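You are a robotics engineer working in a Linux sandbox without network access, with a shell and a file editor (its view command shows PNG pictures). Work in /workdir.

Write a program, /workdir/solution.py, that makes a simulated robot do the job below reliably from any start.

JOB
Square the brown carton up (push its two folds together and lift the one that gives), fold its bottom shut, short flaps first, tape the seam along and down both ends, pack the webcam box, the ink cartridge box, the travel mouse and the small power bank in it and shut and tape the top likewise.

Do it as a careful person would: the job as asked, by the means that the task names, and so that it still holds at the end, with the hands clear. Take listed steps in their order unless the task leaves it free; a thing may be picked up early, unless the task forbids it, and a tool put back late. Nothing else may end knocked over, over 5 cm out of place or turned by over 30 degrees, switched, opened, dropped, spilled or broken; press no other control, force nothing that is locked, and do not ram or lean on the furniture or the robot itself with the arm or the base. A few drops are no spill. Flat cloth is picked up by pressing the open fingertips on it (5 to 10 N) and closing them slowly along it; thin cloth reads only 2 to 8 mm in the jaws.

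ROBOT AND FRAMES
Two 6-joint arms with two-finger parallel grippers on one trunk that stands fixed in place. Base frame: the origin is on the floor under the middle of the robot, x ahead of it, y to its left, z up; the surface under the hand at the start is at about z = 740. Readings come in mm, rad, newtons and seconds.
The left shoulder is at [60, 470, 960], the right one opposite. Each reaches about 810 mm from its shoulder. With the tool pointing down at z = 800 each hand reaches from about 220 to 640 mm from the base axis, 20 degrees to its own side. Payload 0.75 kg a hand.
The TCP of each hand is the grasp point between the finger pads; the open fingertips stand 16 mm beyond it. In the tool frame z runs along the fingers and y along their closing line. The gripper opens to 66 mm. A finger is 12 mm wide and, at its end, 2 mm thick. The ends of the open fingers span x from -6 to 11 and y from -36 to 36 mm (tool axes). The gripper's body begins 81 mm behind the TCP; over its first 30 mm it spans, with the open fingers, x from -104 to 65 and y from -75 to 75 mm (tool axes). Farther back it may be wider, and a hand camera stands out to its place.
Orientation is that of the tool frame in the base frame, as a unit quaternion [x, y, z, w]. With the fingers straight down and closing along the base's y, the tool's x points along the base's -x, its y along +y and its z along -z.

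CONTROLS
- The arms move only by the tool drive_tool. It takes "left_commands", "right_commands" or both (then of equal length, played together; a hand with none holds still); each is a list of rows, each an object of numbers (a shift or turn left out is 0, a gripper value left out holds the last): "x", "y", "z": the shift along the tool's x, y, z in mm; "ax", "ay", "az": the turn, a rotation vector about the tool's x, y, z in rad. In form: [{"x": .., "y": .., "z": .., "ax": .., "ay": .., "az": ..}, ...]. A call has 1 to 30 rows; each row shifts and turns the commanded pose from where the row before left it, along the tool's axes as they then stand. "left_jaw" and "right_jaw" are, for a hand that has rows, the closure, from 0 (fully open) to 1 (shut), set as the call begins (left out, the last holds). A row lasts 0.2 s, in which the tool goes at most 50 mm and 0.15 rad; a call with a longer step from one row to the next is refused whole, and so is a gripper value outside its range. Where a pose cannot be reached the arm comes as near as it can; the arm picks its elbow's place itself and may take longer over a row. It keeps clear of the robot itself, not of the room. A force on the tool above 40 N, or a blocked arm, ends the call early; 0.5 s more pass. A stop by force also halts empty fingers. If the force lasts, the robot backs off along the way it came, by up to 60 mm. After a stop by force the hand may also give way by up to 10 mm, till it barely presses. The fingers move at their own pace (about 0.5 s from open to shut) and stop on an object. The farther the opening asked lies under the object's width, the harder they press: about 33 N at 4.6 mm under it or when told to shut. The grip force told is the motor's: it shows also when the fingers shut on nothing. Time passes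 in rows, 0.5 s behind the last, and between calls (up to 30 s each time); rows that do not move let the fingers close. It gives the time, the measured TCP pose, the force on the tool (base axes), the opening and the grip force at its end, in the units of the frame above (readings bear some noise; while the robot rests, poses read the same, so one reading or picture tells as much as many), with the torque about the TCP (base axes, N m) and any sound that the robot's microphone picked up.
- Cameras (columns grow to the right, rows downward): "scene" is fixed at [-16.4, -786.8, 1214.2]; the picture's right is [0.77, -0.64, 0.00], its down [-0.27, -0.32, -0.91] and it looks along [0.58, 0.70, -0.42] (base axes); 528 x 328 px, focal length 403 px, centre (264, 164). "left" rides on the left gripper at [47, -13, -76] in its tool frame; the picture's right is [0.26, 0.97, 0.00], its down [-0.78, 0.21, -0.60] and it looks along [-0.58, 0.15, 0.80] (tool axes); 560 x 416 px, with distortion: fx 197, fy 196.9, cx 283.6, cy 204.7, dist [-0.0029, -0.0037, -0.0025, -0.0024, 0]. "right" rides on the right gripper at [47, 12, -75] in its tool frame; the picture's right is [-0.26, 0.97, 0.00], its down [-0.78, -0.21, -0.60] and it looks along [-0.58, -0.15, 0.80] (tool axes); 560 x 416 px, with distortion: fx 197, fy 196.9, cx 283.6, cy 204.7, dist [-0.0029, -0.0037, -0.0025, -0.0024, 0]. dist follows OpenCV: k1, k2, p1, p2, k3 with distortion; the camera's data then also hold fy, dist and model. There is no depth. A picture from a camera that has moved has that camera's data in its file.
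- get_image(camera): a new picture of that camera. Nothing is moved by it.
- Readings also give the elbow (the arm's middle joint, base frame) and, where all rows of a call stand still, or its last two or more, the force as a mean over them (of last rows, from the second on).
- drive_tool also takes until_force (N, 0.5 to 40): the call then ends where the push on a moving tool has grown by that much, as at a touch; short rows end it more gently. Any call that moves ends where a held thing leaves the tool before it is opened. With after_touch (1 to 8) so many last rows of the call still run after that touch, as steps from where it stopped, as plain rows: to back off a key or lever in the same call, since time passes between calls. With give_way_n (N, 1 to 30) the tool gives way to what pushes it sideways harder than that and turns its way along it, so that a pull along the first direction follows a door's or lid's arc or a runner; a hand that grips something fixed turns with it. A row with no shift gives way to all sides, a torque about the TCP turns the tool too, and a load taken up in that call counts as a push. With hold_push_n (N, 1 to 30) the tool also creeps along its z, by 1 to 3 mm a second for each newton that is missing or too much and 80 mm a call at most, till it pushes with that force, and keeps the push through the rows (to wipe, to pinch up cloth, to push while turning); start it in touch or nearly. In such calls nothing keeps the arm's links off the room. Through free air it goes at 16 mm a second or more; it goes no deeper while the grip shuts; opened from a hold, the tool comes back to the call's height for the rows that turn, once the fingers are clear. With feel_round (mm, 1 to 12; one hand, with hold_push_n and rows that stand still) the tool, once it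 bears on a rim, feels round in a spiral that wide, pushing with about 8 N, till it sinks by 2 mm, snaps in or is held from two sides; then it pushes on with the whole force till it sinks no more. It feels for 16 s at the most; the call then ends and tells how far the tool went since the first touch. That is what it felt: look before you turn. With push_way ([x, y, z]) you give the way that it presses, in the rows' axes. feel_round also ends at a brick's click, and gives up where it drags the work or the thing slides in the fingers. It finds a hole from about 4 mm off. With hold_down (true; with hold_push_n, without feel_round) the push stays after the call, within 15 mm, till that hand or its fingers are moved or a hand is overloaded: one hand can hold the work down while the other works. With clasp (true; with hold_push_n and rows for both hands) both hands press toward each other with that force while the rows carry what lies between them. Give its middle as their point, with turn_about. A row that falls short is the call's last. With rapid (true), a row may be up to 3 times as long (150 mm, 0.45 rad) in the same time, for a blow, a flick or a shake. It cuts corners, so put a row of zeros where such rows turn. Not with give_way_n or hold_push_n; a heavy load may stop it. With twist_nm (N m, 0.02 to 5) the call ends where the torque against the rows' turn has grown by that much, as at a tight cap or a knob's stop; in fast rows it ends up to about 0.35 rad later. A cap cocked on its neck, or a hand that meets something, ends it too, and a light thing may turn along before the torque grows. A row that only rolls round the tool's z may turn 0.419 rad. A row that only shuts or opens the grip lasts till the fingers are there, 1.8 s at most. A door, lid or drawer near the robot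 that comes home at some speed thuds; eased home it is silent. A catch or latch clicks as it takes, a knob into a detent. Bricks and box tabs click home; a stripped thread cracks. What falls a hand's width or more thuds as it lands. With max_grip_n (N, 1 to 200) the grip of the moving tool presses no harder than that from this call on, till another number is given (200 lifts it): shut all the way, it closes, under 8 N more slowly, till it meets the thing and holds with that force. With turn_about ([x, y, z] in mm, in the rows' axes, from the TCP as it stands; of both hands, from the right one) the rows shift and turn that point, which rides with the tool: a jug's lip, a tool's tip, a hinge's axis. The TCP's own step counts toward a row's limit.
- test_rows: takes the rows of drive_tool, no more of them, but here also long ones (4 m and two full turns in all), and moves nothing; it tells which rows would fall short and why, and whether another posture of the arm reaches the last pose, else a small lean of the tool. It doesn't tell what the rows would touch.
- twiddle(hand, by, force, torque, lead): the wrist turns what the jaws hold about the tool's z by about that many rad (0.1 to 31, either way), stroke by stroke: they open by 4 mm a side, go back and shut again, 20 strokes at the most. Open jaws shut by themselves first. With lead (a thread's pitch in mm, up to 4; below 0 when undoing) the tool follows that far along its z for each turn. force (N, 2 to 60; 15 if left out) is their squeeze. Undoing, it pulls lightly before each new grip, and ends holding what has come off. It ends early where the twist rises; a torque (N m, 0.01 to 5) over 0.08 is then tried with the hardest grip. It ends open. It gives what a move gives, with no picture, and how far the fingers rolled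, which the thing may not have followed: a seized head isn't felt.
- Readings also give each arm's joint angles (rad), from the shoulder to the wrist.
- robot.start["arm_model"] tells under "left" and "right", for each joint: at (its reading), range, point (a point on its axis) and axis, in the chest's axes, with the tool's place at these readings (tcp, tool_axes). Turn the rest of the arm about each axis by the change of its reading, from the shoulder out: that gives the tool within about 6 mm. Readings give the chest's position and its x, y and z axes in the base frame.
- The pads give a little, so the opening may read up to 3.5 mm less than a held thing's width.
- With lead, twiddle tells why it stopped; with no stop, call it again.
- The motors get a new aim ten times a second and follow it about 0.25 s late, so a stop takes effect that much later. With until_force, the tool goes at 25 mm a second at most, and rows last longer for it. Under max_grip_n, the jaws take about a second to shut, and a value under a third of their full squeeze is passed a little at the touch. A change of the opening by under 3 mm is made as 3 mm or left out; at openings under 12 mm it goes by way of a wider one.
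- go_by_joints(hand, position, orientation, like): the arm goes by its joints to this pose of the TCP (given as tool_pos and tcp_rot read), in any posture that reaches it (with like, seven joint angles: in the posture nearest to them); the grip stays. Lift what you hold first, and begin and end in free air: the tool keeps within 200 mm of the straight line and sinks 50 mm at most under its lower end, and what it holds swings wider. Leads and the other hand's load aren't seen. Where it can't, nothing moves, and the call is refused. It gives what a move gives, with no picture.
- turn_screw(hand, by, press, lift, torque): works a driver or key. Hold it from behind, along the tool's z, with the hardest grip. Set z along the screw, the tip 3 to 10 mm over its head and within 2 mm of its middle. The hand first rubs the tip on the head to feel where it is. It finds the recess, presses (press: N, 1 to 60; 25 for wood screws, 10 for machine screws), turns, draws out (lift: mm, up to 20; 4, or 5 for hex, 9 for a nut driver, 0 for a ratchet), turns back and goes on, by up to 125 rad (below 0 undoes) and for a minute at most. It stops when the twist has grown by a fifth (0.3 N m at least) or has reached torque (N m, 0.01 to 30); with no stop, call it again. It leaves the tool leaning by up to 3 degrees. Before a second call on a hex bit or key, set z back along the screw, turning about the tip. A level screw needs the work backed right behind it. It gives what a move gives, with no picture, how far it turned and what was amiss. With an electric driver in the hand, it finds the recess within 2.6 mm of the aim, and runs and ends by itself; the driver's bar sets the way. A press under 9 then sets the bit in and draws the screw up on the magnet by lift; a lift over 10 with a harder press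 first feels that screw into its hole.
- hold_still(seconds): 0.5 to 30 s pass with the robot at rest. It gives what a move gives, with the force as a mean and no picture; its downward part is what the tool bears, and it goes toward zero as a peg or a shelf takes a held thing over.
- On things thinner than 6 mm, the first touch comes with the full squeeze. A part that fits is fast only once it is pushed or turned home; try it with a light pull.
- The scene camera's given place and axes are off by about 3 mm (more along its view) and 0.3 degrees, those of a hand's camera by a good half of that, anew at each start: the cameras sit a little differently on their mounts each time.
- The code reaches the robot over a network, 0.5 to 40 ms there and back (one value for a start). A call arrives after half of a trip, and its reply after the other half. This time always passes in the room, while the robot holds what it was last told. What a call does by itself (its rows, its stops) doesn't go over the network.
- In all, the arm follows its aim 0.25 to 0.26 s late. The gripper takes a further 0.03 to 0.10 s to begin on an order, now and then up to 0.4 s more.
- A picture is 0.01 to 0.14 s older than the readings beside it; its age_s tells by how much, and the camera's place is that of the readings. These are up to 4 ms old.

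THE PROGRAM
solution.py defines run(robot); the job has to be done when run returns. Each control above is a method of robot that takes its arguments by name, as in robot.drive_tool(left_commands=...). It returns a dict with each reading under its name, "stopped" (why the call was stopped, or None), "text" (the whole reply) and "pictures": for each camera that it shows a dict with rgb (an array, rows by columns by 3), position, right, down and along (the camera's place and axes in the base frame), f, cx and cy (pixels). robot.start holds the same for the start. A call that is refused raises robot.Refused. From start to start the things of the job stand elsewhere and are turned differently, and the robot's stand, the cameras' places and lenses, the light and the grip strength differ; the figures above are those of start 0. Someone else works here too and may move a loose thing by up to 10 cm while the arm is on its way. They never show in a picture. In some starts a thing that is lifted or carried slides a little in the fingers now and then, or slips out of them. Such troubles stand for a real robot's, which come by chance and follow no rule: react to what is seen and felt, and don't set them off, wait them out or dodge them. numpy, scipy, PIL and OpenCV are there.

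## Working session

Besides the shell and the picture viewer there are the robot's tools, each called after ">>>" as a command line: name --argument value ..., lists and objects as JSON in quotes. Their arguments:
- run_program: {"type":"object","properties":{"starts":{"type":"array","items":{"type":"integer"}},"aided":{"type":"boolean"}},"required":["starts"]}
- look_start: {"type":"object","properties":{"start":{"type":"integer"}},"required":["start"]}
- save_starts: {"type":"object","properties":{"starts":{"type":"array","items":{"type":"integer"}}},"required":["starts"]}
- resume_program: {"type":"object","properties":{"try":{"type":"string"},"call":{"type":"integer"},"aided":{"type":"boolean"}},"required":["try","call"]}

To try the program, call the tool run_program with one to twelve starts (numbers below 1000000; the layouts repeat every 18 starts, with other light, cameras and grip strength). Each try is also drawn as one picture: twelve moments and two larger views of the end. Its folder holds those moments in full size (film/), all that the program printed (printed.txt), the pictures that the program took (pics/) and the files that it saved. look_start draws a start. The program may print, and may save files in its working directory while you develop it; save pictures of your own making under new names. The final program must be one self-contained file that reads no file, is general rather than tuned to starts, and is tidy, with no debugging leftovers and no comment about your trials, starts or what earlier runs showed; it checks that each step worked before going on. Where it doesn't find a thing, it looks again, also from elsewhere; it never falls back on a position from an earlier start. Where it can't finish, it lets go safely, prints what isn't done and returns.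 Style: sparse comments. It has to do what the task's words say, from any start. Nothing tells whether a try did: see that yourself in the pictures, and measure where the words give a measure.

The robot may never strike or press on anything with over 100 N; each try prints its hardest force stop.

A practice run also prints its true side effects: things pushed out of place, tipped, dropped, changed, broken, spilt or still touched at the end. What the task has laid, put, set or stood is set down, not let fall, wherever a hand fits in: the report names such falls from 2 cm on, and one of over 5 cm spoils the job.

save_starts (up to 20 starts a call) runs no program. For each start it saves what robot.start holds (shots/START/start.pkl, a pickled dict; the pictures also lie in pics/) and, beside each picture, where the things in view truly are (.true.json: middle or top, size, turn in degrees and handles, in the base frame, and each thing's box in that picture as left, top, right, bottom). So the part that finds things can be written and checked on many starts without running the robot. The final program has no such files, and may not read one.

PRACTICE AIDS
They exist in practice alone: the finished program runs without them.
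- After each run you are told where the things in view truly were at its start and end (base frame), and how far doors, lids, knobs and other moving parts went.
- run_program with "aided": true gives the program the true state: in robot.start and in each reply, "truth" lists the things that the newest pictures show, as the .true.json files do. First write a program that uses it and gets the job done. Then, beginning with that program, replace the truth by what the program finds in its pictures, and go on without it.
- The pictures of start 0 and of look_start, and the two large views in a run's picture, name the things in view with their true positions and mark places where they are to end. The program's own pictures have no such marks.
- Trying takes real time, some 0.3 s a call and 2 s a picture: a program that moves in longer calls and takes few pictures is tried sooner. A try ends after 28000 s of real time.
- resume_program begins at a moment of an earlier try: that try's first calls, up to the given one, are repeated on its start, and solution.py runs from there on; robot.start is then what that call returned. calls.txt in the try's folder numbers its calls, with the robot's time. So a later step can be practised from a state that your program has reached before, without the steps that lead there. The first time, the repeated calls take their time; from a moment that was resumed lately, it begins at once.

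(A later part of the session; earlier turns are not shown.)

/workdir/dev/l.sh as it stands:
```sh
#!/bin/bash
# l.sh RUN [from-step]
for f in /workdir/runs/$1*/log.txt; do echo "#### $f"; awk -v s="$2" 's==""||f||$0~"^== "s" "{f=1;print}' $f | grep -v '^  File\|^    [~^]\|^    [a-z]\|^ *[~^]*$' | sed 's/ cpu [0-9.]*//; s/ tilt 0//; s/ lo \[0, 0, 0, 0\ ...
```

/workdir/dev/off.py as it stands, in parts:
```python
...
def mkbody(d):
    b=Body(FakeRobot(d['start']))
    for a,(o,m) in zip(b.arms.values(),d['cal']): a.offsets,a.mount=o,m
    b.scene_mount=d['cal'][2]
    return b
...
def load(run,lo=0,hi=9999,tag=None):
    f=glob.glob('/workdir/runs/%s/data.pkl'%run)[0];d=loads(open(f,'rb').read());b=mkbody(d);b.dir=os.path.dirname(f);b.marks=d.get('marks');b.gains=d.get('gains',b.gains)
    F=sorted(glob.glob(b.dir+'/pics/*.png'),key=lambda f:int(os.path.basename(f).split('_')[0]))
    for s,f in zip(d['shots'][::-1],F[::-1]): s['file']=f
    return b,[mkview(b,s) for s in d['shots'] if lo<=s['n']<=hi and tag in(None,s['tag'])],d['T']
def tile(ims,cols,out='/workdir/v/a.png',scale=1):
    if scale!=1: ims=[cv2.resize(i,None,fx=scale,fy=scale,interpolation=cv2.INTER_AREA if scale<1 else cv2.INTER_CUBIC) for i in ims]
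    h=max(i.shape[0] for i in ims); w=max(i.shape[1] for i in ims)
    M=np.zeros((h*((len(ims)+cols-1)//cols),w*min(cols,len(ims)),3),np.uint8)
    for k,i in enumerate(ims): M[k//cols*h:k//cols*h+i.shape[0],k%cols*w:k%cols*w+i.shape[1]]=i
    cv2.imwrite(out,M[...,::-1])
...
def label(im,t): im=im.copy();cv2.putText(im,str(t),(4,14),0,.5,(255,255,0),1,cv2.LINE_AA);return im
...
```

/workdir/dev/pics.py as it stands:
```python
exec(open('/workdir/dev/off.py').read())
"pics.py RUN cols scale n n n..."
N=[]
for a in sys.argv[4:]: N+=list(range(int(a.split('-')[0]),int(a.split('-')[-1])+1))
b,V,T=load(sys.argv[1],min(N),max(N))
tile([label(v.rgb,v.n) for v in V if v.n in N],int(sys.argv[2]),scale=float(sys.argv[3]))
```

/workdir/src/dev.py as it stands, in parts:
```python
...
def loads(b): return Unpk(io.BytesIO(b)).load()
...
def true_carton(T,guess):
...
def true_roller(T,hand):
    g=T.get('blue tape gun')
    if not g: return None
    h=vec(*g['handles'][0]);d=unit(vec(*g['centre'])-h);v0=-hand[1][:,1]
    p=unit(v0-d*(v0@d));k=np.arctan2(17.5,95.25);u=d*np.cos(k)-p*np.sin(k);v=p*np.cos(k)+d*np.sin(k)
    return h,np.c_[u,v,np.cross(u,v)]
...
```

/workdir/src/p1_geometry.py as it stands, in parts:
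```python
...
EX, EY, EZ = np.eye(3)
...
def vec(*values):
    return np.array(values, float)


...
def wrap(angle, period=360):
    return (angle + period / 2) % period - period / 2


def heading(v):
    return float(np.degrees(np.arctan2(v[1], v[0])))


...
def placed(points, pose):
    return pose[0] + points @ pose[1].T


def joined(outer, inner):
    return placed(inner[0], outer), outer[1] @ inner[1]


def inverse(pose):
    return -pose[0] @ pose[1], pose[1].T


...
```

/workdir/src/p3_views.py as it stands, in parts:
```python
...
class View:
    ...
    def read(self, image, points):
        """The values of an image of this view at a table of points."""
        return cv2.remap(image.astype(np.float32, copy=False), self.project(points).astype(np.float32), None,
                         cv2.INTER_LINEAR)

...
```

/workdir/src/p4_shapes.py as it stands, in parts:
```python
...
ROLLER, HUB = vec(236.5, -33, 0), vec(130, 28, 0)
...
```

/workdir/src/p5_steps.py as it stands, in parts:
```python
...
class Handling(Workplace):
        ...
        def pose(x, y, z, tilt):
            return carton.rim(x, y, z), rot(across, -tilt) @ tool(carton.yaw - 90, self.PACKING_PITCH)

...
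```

```bash
cd /workdir && dev/l.sh 066 seal | tail -40
```

```text
#### /workdir/runs/066_start17/log.txt

== seal call 333 clock 419.2 real 0
 351 454s gun q 0.55 seen [110.2 -15.5 42.8] model [116.4 -6. 53. ] piv 36/34 lean -3 side -3 op 19  err true [113. -0. 40.] box [-1. 2.] 3.6
 356 458s gun q 0.61 seen [150.6 -0.8 8.2] model [147.8 0.5 10.5] piv 34/34 lean -2 side -1 op 19  err true [150. 17. 8.] box [-1. 1.] 3.5
 359 464s roll [124,-22,-4,[-8,0]] True [ 92.4 0.8 -20.1] op 22 F [ 3. -6. -11.]
 361 464s gun q 0.52 seen [120.6 -4.2 -26.9] model [ 92.4 0.8 -20.1] piv 34/34 lean -1 side -1 op 22  err true [126. 13. -30.] box [-1. 1.] 3.5
 362 465s roll [124,-10.0,-4,[-8,0]] True [91.9 1.1 -2.2] op 22 F [ -2. -9. -11.]
 364 465s gun q 0.49 seen [120.7 -2.8 -9.1] model [91.9 1.1 -2.2] piv 34/34 lean -0 side -1 op 22  err true [127. 14. -13.] box [-1. 1.] 3.5
 369 470s gun q 0.62 seen [113.8 -4.8 28.3] model [100.3 -0.1 32. ] piv 34/33 lean 2 side -3 op 19  err true [115. 14. 27.] box [-1. 1.] 3.4
 371 473s roll [90,12,-1,[0,-15]] True [102.3 -0.2 12.4] op 19 F [11. 6. 11.]
 373 473s gun q 0.65 seen [94.7 -4.2 14.1] model [102.3 -0.2 12.4] piv 33/32 lean -1 side -3 op 19  err true [95. 13. 13.] box [-1. 1.] 3.4
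 374 476s roll [25,12,0,[0,-15]] True [37.7 1.9 11.9] op 19 F [10. 6. 10.]
 376 476s gun q 0.63 seen [26.8 -4.5 14.9] model [37.7 1.9 11.9] piv 33/31 lean -1 side -3 op 19  err true [30. 8. 13.] box [-1. 1.] 3.4
 379 481s gun q 0.50 seen [25.4 -6.1 14.7] model [36.9 1.4 12.1] piv 33/31 lean -1 side -3 op 19  err true [29. 5. 13.] box [-2. 1.] 3.6
 380 484s roll [-35.0,12,0,[0,-15]] True [-23.4 -0.6 10.6] op 19 F [8. 7. 9.]
 382 484s gun q 0.39 seen [-45.7 -6.7 15.9] model [-23.4 -0.6 10.6] piv 31/28 lean -4 side -4 op 19  err true [-43. -2. 13.] box [-2. 0.] 3.6
 384 484s gun q 0.40 seen [-46. -7.9 15.4] model [-23.6 -1. 10.6] piv 31/28 lean -4 side -4 op 19  err true [-43. -2. 13.] box [-1. 1.] 3.6
 385 487s roll [-74.0,12,0,[0,-15]] True [-63.3 -1.4 10.7] op 19 F [7. 7. 9.]
 387 487s gun q 0.43 seen [-86.1 -1.6 14.8] model [-63.3 -1.4 10.7] piv 28/27 lean -4 side -2 op 19  err true [-85. -2. 12.] box [-2. 0.] 3.4
 389 487s gun q 0.44 seen [-88.4 -0.4 15.3] model [-63.4 -0.8 10.7] piv 28/27 lean -4 side -2 op 19  err true [-85. -2. 12.] box [-2. -0.] 3.6
 390 489s roll [-90.0,12,0,[0,-15]] True [-78. -1.1 11. ] op 19 F [4. 4. 7.]
 392 489s gun q 0.52 seen [-101.5 -0.2 15.1] model [-78. -1.1 11. ] piv 27/26 lean -4 side -2 op 19  err true [-99. -3. 13.] box [-2. -0.] 3.6
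 400 502s gun q 0.57 seen [-149.6 10.1 -33.3] model [-139.9 4.2 -10.8] piv 27/28 lean 75 side -0 op 19  err true [-150. 1. -32.] box [-2. -1.] 3.5
 404 508s roll [-124,-22,82,[8,0]] False [-121.5 -0.9 -27.3] op 19 F [-12. 22. -9.]
 406 508s gun q 0.65 seen [-121.4 0.1 -27.4] model [-121.5 -0.9 -27.3] piv 28/28 lean 85 side -1 op 19  err true [-124. -8. -27.] box [-4. 0.] 3.0
 407 510s roll [-124,-54,82,[8,0]] False [-120.8 0.3 -47.8] op 19 F [ -4. -11. 2.]
 409 510s gun q 0.61 seen [-122.5 -7. -50.9] model [-120.8 0.3 -47.8] piv 28/26 lean 83 side -4 op 19  err true [-124. -15. -47.] box [-5. 0.] 3.1
 411 510s gun q 0.63 seen [-125.5 -5.6 -51.2] model [-123.5 2.5 -47.8] piv 28/25 lean 83 side -5 op 19  err true [-124. -15. -47.] box [-3. -2.] 3.7
 412 511s roll [-124,-59.0,82,[8,0]] False [-119.8 -1.3 -58.4] op 20 F [-11. 20. -8.]
 414 511s gun q 0.56 seen [-130.7 -27.5 -70.7] model [-119.8 -1.3 -58.4] piv 25/17 lean 81 side -11 op 20  err true [-128. -51. -67.] box [-3. -2.] 3.6
FAILED seal Traceback (most recent call last):
<run_path>.Setback: the tape does not take
 true [402. -53.1 866.6] yaw -35.4 sh 90 up [90,90,90,90] lo [0,0,0,1]
end call 419 clock 518.1 real 190
```

```bash
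cd /workdir && export OMP_NUM_THREADS=1 OPENBLAS_NUM_THREADS=1 && python dev/pics.py 066_start17 3 0.9 391-392 405-406 417-419
```

```text
(no output)
```

View /workdir/v/a.png

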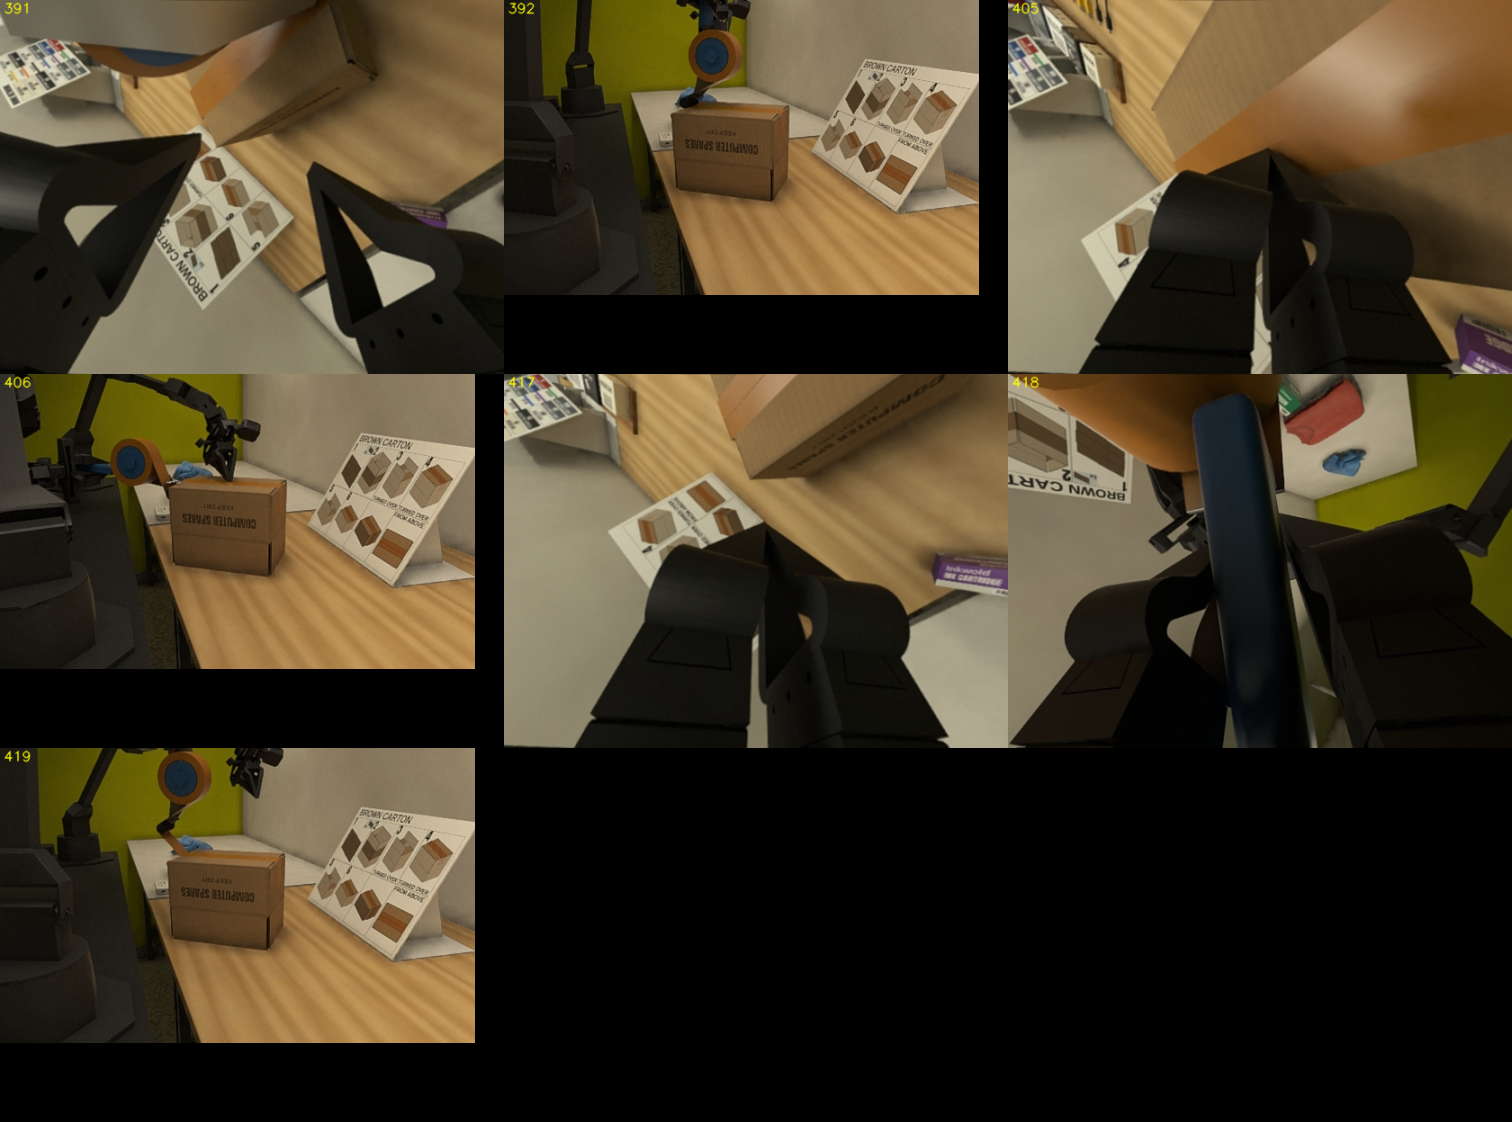

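```bash
cd /workdir && export OMP_NUM_THREADS=1 OPENBLAS_NUM_THREADS=1 && cat > dev/zoom.py <<'EOF'
exec(open('/workdir/dev/off.py').read())
"zoom.py RUN x0,y0,x1,y1 scale cols n..."
x0,y0,x1,y1=map(int,sys.argv[2].split(','));N=[int(a) for a in sys.argv[5:]]
b,V,T=load(sys.argv[1],min(N),max(N));S=float(sys.argv[3])
tile([label(cv2.resize(np.clip(v.rgb[y0:y1,x0:x1]*1.6,0,255).astype(np.uint8),None,fx=S,fy=S,interpolation=cv2.INTER_CUBIC),v.n) for v in V if v.n in N],int(sys.argv[4]))
EOF
python dev/zoom.py 066_start17 100,40,260,170 3.2 3 392 400 406 409 414 419
```

```text
(no output)
```

View /workdir/v/a.png

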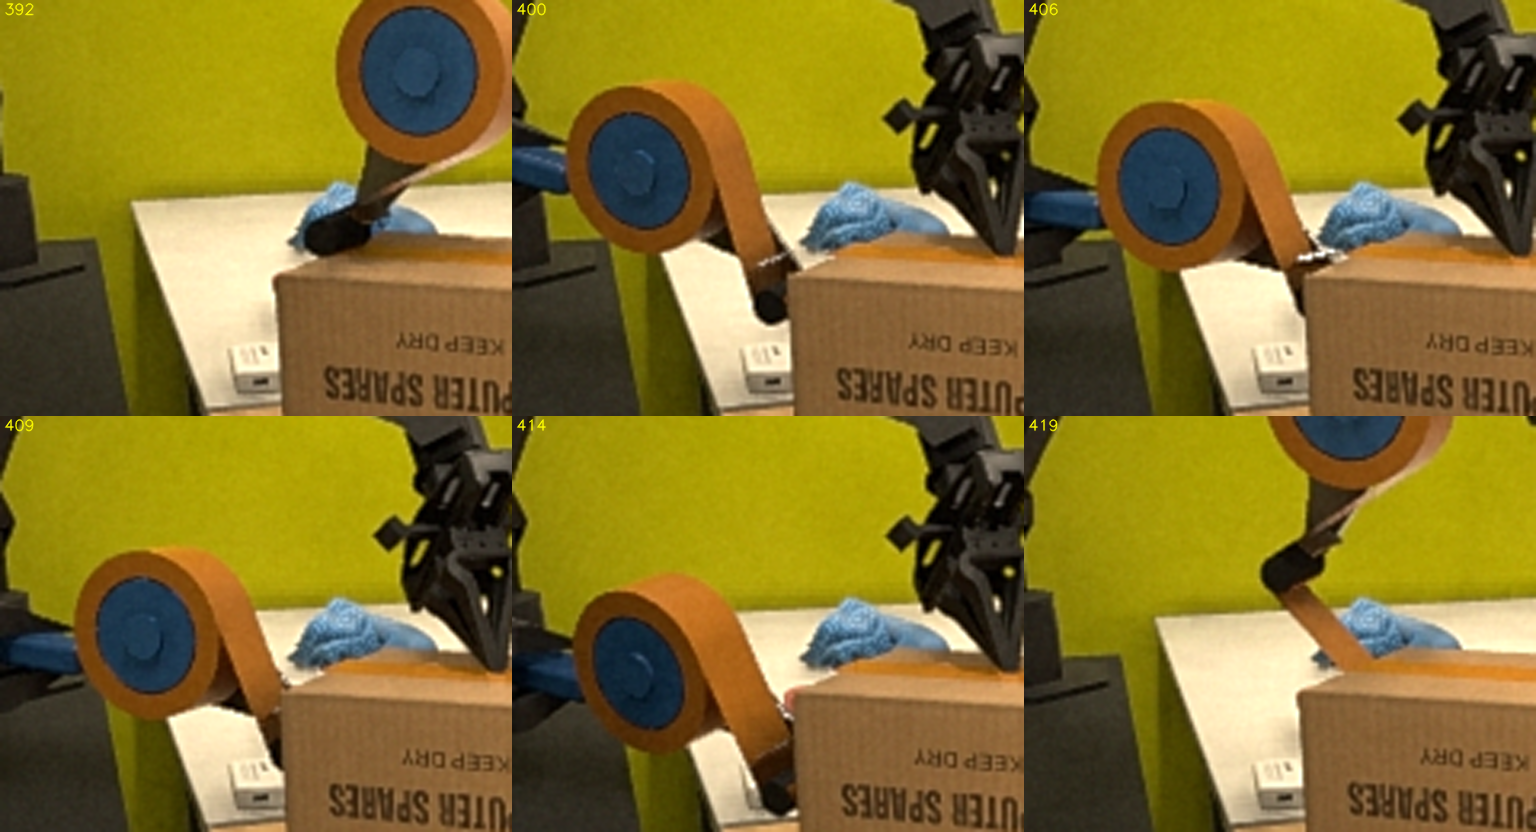

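```bash
cd /workdir && export OMP_NUM_THREADS=1 OPENBLAS_NUM_THREADS=1 && cat > dev/g6.py <<'EOF'
exec(open('/workdir/dev/off.py').read())
for run in sys.argv[1:]:
  d=loads(open(glob.glob('/workdir/runs/%s/data.pkl'%run)[0],'rb').read());b=mkbody(d);print(run);c0=[m for m in d['marks'] if m['what']=='gun'][0]['carton'];seen=set();first=1
  for s in d['shots']:
    t=s['T'].get('blue tape gun')
    if not t or s['camera']!='scene' or s['reply']['clock'] in seen: continue
    seen.add(s['reply']['clock']);b.reply=s['reply'];h=b.pose('right')
    if first: print(t);first=0
    if t['centre'][2]<790: continue
    c=true_carton(s['T'],c0);g=true_roller(s['T'],h);X,Y,_=c.pose[1].T;u=g[1][:,0];r=joined(inverse(h),g)
    loc=lambda p:(placed(p,inverse(c.pose))-50.5*EZ)
    print(s['n'],'%.1f'%s['reply']['clock'],'roller',loc(placed(ROLLER,g)).round(),'tcp y %.1f'%loc(h[0])[1],'handle y %.1f centre y %.1f'%(loc(g[0])[1],loc(vec(*t['centre']))[1]),'side %.1f'%np.degrees(np.arcsin(u@Y)),'piv %.1f'%heading(r[1][[0,2],0]),'tcp in gun',placed(h[0],inverse(g)).round(),'op %.0f'%s['reply']['right_opening'])
EOF
python dev/g6.py 066_start17 065_start17 064_start17 060_start17 | sed 's/  */ /g' | cut -c1-330
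```

```text
066_start17
{'name': 'blue tape gun', 'centre': [550.0, -538.0, 769.0], 'size': [307.0, 125.0, 58.0], 'yaw': -10.0, 'tilt': 0, 'foot_top_z': [740.0, 798.0], 'handles': [[455.0, -539.0, 769.0]], 'n': 337}
351 453.5 roller [113. -0. 40.] tcp y 28.2 handle y 9.6 centre y 7.7 side -1.8 piv 41.7 tcp in gun [ 30. -1. -20.] op 19
356 457.8 roller [150. 17. 7.] tcp y 40.3 handle y 20.8 centre y 19.8 side -0.7 piv 41.7 tcp in gun [ 30. -1. -20.] op 19
361 463.7 roller [126. 13. -31.] tcp y 35.0 handle y 15.7 centre y 11.1 side -1.6 piv 42.5 tcp in gun [ 29. -1. -20.] op 22
364 465.3 roller [127. 14. -13.] tcp y 34.4 handle y 15.1 centre y 11.1 side -1.2 piv 42.6 tcp in gun [ 29. -1. -20.] op 22
369 470.0 roller [115. 14. 26.] tcp y 35.1 handle y 15.9 centre y 12.9 side -1.0 piv 42.0 tcp in gun [ 28. -0. -20.] op 19
373 473.4 roller [95. 13. 12.] tcp y 35.8 handle y 16.4 centre y 12.9 side -1.4 piv 40.6 tcp in gun [ 28. -1. -20.] op 19
376 475.9 roller [30. 8. 12.] tcp y 33.0 handle y 13.3 centre y 9.5 side -1.7 piv 39.9 tcp in gun [ 28. 0. -21.] op 19
379 480.9 roller [29. 5. 12.] tcp y 32.4 handle y 13.9 centre y 8.6 side -2.6 piv 38.9 tcp in gun [ 28. -0. -20.] op 19
382 483.8 roller [-43. -2. 12.] tcp y 28.6 handle y 10.0 centre y 3.5 side -3.4 piv 36.2 tcp in gun [ 27. -0. -20.] op 19
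387 486.9 roller [-85. -2. 12.] tcp y 24.2 handle y 5.6 centre y 0.7 side -2.4 piv 34.0 tcp in gun [ 26. -0. -20.] op 19
392 489.4 roller [-99. -3. 12.] tcp y 23.3 handle y 4.6 centre y -0.5 side -2.5 piv 33.1 tcp in gun [ 27. -0. -20.] op 19
400 502.0 roller [-150. 1. -33.] tcp y 9.7 handle y -11.0 centre y -9.6 side 2.0 piv 33.8 tcp in gun [ 29. 0. -20.] op 19
406 507.7 roller [-124. -8. -27.] tcp y 9.7 handle y -10.7 centre y -10.0 side 0.5 piv 33.7 tcp in gun [ 29. 0. -20.] op 19
409 509.6 roller [-124. -15. -48.] tcp y 9.8 handle y -9.4 centre y -12.1 side -1.5 piv 31.6 tcp in gun [ 29. 1. -20.] op 19
414 511.4 roller [-128. -51. -68.] tcp y 7.6 handle y -8.6 centre y -26.2 side -10.6 piv 20.4 tcp in gun [ 27. 3. -22.] op 20
419 518.1 roller [-155. 11. 60.] tcp y 19.8 handle y -4.4 centre y 2.6 side 4.0 piv 39.9 tcp in gun [ 26. 1. -22.] op 19
065_start17
{'name': 'blue tape gun', 'centre': [550.0, -538.0, 769.0], 'size': [307.0, 125.0, 58.0], 'yaw': -10.0, 'tilt': 0, 'foot_top_z': [740.0, 798.0], 'handles': [[455.0, -539.0, 769.0]], 'n': 337}
354 455.1 roller [129. -5. 47.] tcp y 28.0 handle y 16.3 centre y 9.7 side -4.7 piv 44.6 tcp in gun [ 38. 0. -15.] op 21
359 460.3 roller [154. 20. 4.] tcp y 28.4 handle y 13.4 centre y 12.3 side 0.7 piv 44.9 tcp in gun [ 37. -0. -15.] op 21
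366 467.6 roller [129. 13. -36.] tcp y 26.1 handle y 11.4 centre y 6.4 side -1.0 piv 45.7 tcp in gun [ 35. -1. -15.] op 24
370 469.4 roller [126. 15. -12.] tcp y 25.8 handle y 10.9 centre y 6.8 side -0.6 piv 45.7 tcp in gun [ 35. -1. -15.] op 24
376 474.4 roller [103. 12. 27.] tcp y 25.9 handle y 10.3 centre y 6.6 side -0.8 piv 44.3 tcp in gun [ 35. 0. -16.] op 20
381 478.5 roller [96. 10. 13.] tcp y 26.7 handle y 11.6 centre y 7.2 side -1.4 piv 42.2 tcp in gun [ 34. -0. -16.] op 20
385 481.0 roller [33. 10. 12.] tcp y 27.3 handle y 12.0 centre y 7.9 side -1.3 piv 42.4 tcp in gun [ 34. -0. -16.] op 20
389 485.7 roller [32. 9. 12.] tcp y 26.7 handle y 11.1 centre y 6.9 side -1.3 piv 42.5 tcp in gun [ 34. -0. -16.] op 20
393 488.6 roller [-34. 9. 12.] tcp y 22.2 handle y 6.6 centre y 3.4 side -0.5 piv 39.8 tcp in gun [ 33. -0. -16.] op 20
400 492.0 roller [-85. 13. 12.] tcp y 22.6 handle y 6.6 centre y 4.6 side 0.4 piv 39.8 tcp in gun [ 33. 0. -16.] op 20
407 494.8 roller [-103. 10. 12.] tcp y 23.5 handle y 7.9 centre y 4.5 side -0.7 piv 39.5 tcp in gun [ 34. -0. -16.] op 20
416 506.9 roller [-156. 20. -32.] tcp y 29.3 handle y 11.3 centre y 10.6 side 1.0 piv 40.5 tcp in gun [ 34. 1. -18.] op 20
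422 512.7 roller [-134. -50. -40.] tcp y 35.1 handle y 27.2 centre y -5.6 side -19.7 piv 23.5 tcp in gun [ 33. 4. -21.] op 24
426 514.5 roller [-133. -56. -71.] tcp y 30.2 handle y 22.3 centre y -11.1 side -20.1 piv 22.0 tcp in gun [ 33. 4. -21.] op 25
435 522.6 roller [-208. 5. 104.] tcp y 5.8 handle y -16.5 centre y -5.8 side 5.8 piv 35.2 tcp in gun [ 29. -1. -20.] op 19
064_start17
{'name': 'blue tape gun', 'centre': [550.0, -538.0, 769.0], 'size': [307.0, 125.0, 58.0], 'yaw': -10.0, 'tilt': 0, 'foot_top_z': [740.0, 798.0], 'handles': [[455.0, -539.0, 769.0]], 'n': 337}
353 454.1 roller [119. -18. 46.] tcp y 16.3 handle y 0.2 centre y -4.9 side -3.9 piv 42.1 tcp in gun [ 36. -0. -19.] op 19
359 460.2 roller [148. 14. 1.] tcp y 22.1 handle y 1.4 centre y 4.3 side 2.5 piv 42.7 tcp in gun [ 36. -0. -19.] op 19
366 468.1 roller [127. 14. -21.] tcp y 15.8 handle y -4.9 centre y -2.2 side 3.3 piv 43.5 tcp in gun [ 35. -1. -19.] op 21
370 469.6 roller [128. 12. -15.] tcp y 15.5 handle y -5.2 centre y -3.2 side 2.9 piv 43.3 tcp in gun [ 36. -1. -19.] op 22
376 474.7 roller [113. 11. 27.] tcp y 13.6 handle y -7.3 centre y -3.8 side 3.4 piv 42.6 tcp in gun [ 34. 0. -19.] op 19
381 478.7 roller [102. 11. 14.] tcp y 4.3 handle y -19.2 centre y -10.5 side 6.4 piv 40.7 tcp in gun [ 33. -0. -20.] op 19
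385 481.3 roller [37. 8. 14.] tcp y 2.9 handle y -20.1 centre y -12.3 side 5.9 piv 40.0 tcp in gun [ 34. 0. -20.] op 19
389 485.9 roller [37. 7. 14.] tcp y 1.4 handle y -21.5 centre y -13.4 side 6.1 piv 39.9 tcp in gun [ 34. 0. -20.] op 19
393 488.9 roller [-52. -14. 11.] tcp y 0.9 handle y -18.3 centre y -20.4 side 0.0 piv 34.1 tcp in gun [ 33. -0. -19.] op 19
400 492.1 roller [-75. -13. 11.] tcp y 0.7 handle y -18.8 centre y -20.2 side 0.5 piv 30.1 tcp in gun [ 32. 0. -19.] op 19
407 495.3 roller [-94. -20. 12.] tcp y 0.8 handle y -17.0 centre y -21.9 side -1.7 piv 21.0 tcp in gun [ 31. 1. -19.] op 19
417 508.6 roller [-149. -10. -19.] tcp y 21.4 handle y 5.3 centre y -4.0 side -4.6 piv 22.2 tcp in gun [ 35. 2. -19.] op 19
423 514.0 roller [-74. -6. 17.] tcp y 21.4 handle y 3.6 centre y 1.3 side -1.9 piv 22.3 tcp in gun [ 35. 2. -19.] op 19
060_start17
{'name': 'blue tape gun', 'centre': [550.0, -538.0, 769.0], 'size': [307.0, 125.0, 58.0], 'yaw': -10.0, 'tilt': 0, 'foot_top_z': [740.0, 798.0], 'handles': [[455.0, -539.0, 769.0]], 'n': 337}
352 453.5 roller [117. -18. 50.] tcp y 21.9 handle y 6.9 centre y -1.1 side -5.5 piv 42.6 tcp in gun [ 37. -1. -19.] op 19
357 456.9 roller [96. 13. 38.] tcp y 29.6 handle y 9.8 centre y 8.7 side 0.2 piv 42.7 tcp in gun [ 38. -0. -20.] op 19
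361 460.1 roller [93. 2. 12.] tcp y 16.9 handle y -2.6 centre y -2.6 side 0.6 piv 39.6 tcp in gun [ 36. -1. -19.] op 19
364 462.4 roller [16. -2. 12.] tcp y 13.3 handle y -5.8 centre y -6.4 side 0.3 piv 39.2 tcp in gun [ 36. 0. -19.] op 19
370 467.9 roller [ 47. -5. 113.] tcp y 16.5 handle y -1.3 centre y -4.5 side -1.3 piv 39.6 tcp in gun [ 35. -0. -19.] op 19
379 481.2 roller [127. 9. -54.] tcp y 26.3 handle y 6.6 centre y 4.5 side -0.2 piv 43.0 tcp in gun [ 34. -1. -20.] op 22
382 483.2 roller [116. 10. 9.] tcp y 25.5 handle y 6.8 centre y 4.7 side -0.1 piv 43.0 tcp in gun [ 38. 2. -19.] op 23
385 485.9 roller [96. -1. 40.] tcp y 18.5 handle y -1.6 centre y -3.8 side -0.5 piv 40.4 tcp in gun [ 32. 0. -21.] op 19
388 487.8 roller [89. -5. 12.] tcp y 11.9 handle y -9.3 centre y -10.2 side 0.3 piv 38.6 tcp in gun [ 32. 0. -21.] op 19
391 489.8 roller [30. -8. 11.] tcp y 9.3 handle y -11.9 centre y -13.1 side 0.2 piv 38.3 tcp in gun [ 31. 1. -21.] op 19
394 491.9 roller [-39. -7. 11.] tcp y 10.1 handle y -11.1 centre y -12.4 side 0.2 piv 38.0 tcp in gun [ 31. -0. -21.] op 19
397 494.0 roller [-102. -8. 11.] tcp y 8.7 handle y -12.1 centre y -13.2 side 0.3 piv 38.3 tcp in gun [ 31. -0. -21.] op 19
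400 495.4 roller [-126. -19. -6.] tcp y 7.8 handle y -12.2 centre y -17.5 side -2.3 piv 38.2 tcp in gun [ 32. 0. -21.] op 19
403 501.9 roller [-148. -6. -14.] tcp y 28.1 handle y 10.5 centre y 1.0 side -4.9 piv 38.1 tcp in gun [ 33. 1. -21.] op 19
406 504.2 roller [-132. -45. -31.] tcp y 33.0 handle y 20.5 centre y -9.4 side -17.2 piv 26.2 tcp in gun [ 32. 4. -24.] op 20
409 505.4 roller [-132. -44. -42.] tcp y 31.5 handle y 18.8 centre y -10.3 side -16.6 piv 26.3 tcp in gun [ 32. 4. -24.] op 20
412 506.9 roller [-132. -45. -63.] tcp y 31.9 handle y 19.0 centre y -10.6 side -16.9 piv 25.7 tcp in gun [ 31. 4. -24.] op 20
416 509.3 roller [-236. -36. -12.] tcp y 41.2 handle y 27.5 centre y -2.3 side -16.8 piv 26.6 tcp in gun [ 29. 3. -24.] op 19
```

```bash
cd /workdir && export OMP_NUM_THREADS=1 OPENBLAS_NUM_THREADS=1 && cat > dev/g7.py <<'EOF'
exec(open('/workdir/dev/off.py').read())
for run in sys.argv[1:]:
  d=loads(open(glob.glob('/workdir/runs/%s/data.pkl'%run)[0],'rb').read());b=mkbody(d);print(run);c0=[m for m in d['marks'] if m['what']=='gun'][0]['carton'];seen=set();first=1
  for s in d['shots']:
    t=s['T'].get('blue tape gun')
    if not t or s['camera']!='scene' or s['reply']['clock'] in seen or t['centre'][2]<790: continue
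    seen.add(s['reply']['clock']);b.reply=s['reply'];h=b.pose('right');c=true_carton(s['T'],c0)
    print(s['n'],'tilt',t['tilt'],'yaw rel %.1f'%wrap(t['yaw']-c.yaw),'size',t['size'],'foot/top',t['foot_top_z'],'hand y axis',(-h[1][:,1]@c.pose[1]*57.3).round(1),'M',s['reply']['right_moment'])
EOF
python dev/g7.py 066_start17 060_start17 | sed 's/  */ /g' | cut -c1-200; python dev/zoom.py 066_start17 150,0,420,416 1.6 3 338 341 418
```

```text
066_start17
351 tilt 88 yaw rel -114.8 size [307.0, 125.0, 58.0] foot/top [942.0, 1255.0] hand y axis [57.2 3.6 -0.7] M [0.19, -0.04, -0.16]
356 tilt 89 yaw rel -146.8 size [307.0, 125.0, 58.0] foot/top [908.0, 1222.0] hand y axis [57.3 0.8 -1.9] M [0.11, 0.25, 0.07]
361 tilt 87 yaw rel -77.8 size [307.0, 125.0, 58.0] foot/top [875.0, 1185.0] hand y axis [56.3 -7.1 -7.9] M [-0.41, -1.06, 0.22]
364 tilt 88 yaw rel -71.8 size [307.0, 125.0, 58.0] foot/top [893.0, 1204.0] hand y axis [56.3 -6.9 -7.9] M [-0.43, -1.05, 0.22]
369 tilt 87 yaw rel -41.9 size [307.0, 125.0, 58.0] foot/top [931.0, 1246.0] hand y axis [57.1 -4.4 -0.4] M [-0.05, 0.17, 0.06]
373 tilt 87 yaw rel -104.0 size [307.0, 125.0, 58.0] foot/top [916.0, 1227.0] hand y axis [57.1 -4. -1.9] M [0.13, 0.36, -0.05]
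376 tilt 87 yaw rel -80.9 size [307.0, 125.0, 58.0] foot/top [917.0, 1228.0] hand y axis [57.2 -3.5 -0.5] M [-0.05, 0.27, 0.11]
379 tilt 87 yaw rel -81.9 size [307.0, 125.0, 58.0] foot/top [917.0, 1228.0] hand y axis [57.2 -3.5 -0.3] M [-0.08, 0.2, 0.08]
382 tilt 86 yaw rel -118.8 size [307.0, 125.0, 58.0] foot/top [912.0, 1228.0] hand y axis [57.2 -3.3 0.1] M [0.07, 0.32, 0.06]
387 tilt 87 yaw rel -133.0 size [307.0, 125.0, 58.0] foot/top [911.0, 1227.0] hand y axis [57.2 -3.4 0.1] M [0.02, 0.42, 0.06]
392 tilt 87 yaw rel -132.0 size [307.0, 125.0, 58.0] foot/top [912.0, 1227.0] hand y axis [57.2 -3.5 0.5] M [0.1, 0.31, 0.08]
400 tilt 92 yaw rel 1.0 size [307.0, 125.0, 58.0] foot/top [870.0, 1068.0] hand y axis [11. -6.3 55.9] M [0.34, 0.14, 0.02]
406 tilt 86 yaw rel -0.5 size [307.0, 125.0, 58.0] foot/top [876.0, 1026.0] hand y axis [ 0.6 -0.2 57.3] M [0.4, 0.44, -0.36]
409 tilt 88 yaw rel -1.4 size [307.0, 125.0, 58.0] foot/top [855.0, 1009.0] hand y axis [ 1.5 -0.8 57.3] M [0.31, 0.58, 0.03]
414 tilt 97 yaw rel -9.5 size [307.0, 125.0, 58.0] foot/top [833.0, 999.0] hand y axis [ 1.1 -1. 57.3] M [0.4, 0.66, -0.66]
419 tilt 94 yaw rel 52.4 size [307.0, 125.0, 58.0] foot/top [965.0, 1281.0] hand y axis [57. 1.4 5.5] M [0.28, 0.02, 0.02]
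060_start17
352 tilt 83 yaw rel -92.8 size [307.0, 125.0, 58.0] foot/top [951.0, 1266.0] hand y axis [57.2 3.3 -0.4] M [-0.04, 0.2, -0.08]
357 tilt 89 yaw rel -89.8 size [307.0, 125.0, 58.0] foot/top [944.0, 1252.0] hand y axis [57.1 -4.7 0.4] M [0.02, 0.15, 0.12]
361 tilt 90 yaw rel 178.0 size [307.0, 125.0, 58.0] foot/top [912.0, 1225.0] hand y axis [57.2 -3.7 -0.7] M [0.1, 0.35, -0.02]
364 tilt 90 yaw rel -172.0 size [307.0, 125.0, 58.0] foot/top [911.0, 1226.0] hand y axis [57.2 -3.9 -0.4] M [0.2, 0.17, 0.08]
370 tilt 88 yaw rel -146.2 size [307.0, 125.0, 58.0] foot/top [1012.0, 1329.0] hand y axis [57.2 -3.6 -0.8] M [0.2, -0.08, -0.14]
379 tilt 88 yaw rel -8.3 size [307.0, 125.0, 58.0] foot/top [849.0, 1176.0] hand y axis [56.9 -6. 2.8] M [-0.37, -1.08, 0.17]
382 tilt 88 yaw rel -9.3 size [307.0, 125.0, 58.0] foot/top [912.0, 1239.0] hand y axis [56.9 -6.3 2.5] M [-0.48, -0.66, 0.15]
385 tilt 89 yaw rel -168.3 size [307.0, 125.0, 58.0] foot/top [936.0, 1255.0] hand y axis [57.1 -4.6 -1.8] M [-0.07, 0.11, 0.06]
388 tilt 90 yaw rel 178.6 size [307.0, 125.0, 58.0] foot/top [905.0, 1225.0] hand y axis [57. -5. -3.] M [0.12, 0.62, -0.04]
391 tilt 89 yaw rel -177.4 size [307.0, 125.0, 58.0] foot/top [906.0, 1225.0] hand y axis [57. -5.4 -2.4] M [0.31, 0.26, 0.04]
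394 tilt 90 yaw rel -179.4 size [307.0, 125.0, 58.0] foot/top [906.0, 1225.0] hand y axis [57. -5.2 -2.3] M [0.18, 0.37, 0.09]
397 tilt 90 yaw rel -178.4 size [307.0, 125.0, 58.0] foot/top [906.0, 1225.0] hand y axis [57. -5.3 -2.4] M [0.35, 0.28, 0.06]
400 tilt 87 yaw rel -139.4 size [307.0, 125.0, 58.0] foot/top [892.0, 1209.0] hand y axis [57.1 -4.9 0.3] M [0.37, 0.06, 0.1]
403 tilt 90 yaw rel -5.5 size [307.0, 125.0, 58.0] foot/top [887.0, 1124.0] hand y axis [19.2 -5.4 53.7] M [0.42, 0.46, 0.01]
406 tilt 96 yaw rel -18.0 size [307.0, 125.0, 58.0] foot/top [868.0, 1126.0] hand y axis [19. -5.3 53.8] M [0.45, 0.79, -0.39]
409 tilt 97 yaw rel -18.0 size [307.0, 125.0, 58.0] foot/top [856.0, 1117.0] hand y axis [19.8 -6. 53.4] M [0.46, 0.73, -0.45]
412 tilt 97 yaw rel -17.0 size [307.0, 125.0, 58.0] foot/top [835.0, 1100.0] hand y axis [20.2 -6.8 53.2] M [0.46, 0.73, -0.5]
416 tilt 89 yaw rel -23.0 size [307.0, 125.0, 58.0] foot/top [889.0, 1201.0] hand y axis [39.7 -7.8 40.6] M [0.42, -0.01, -0.05]
```

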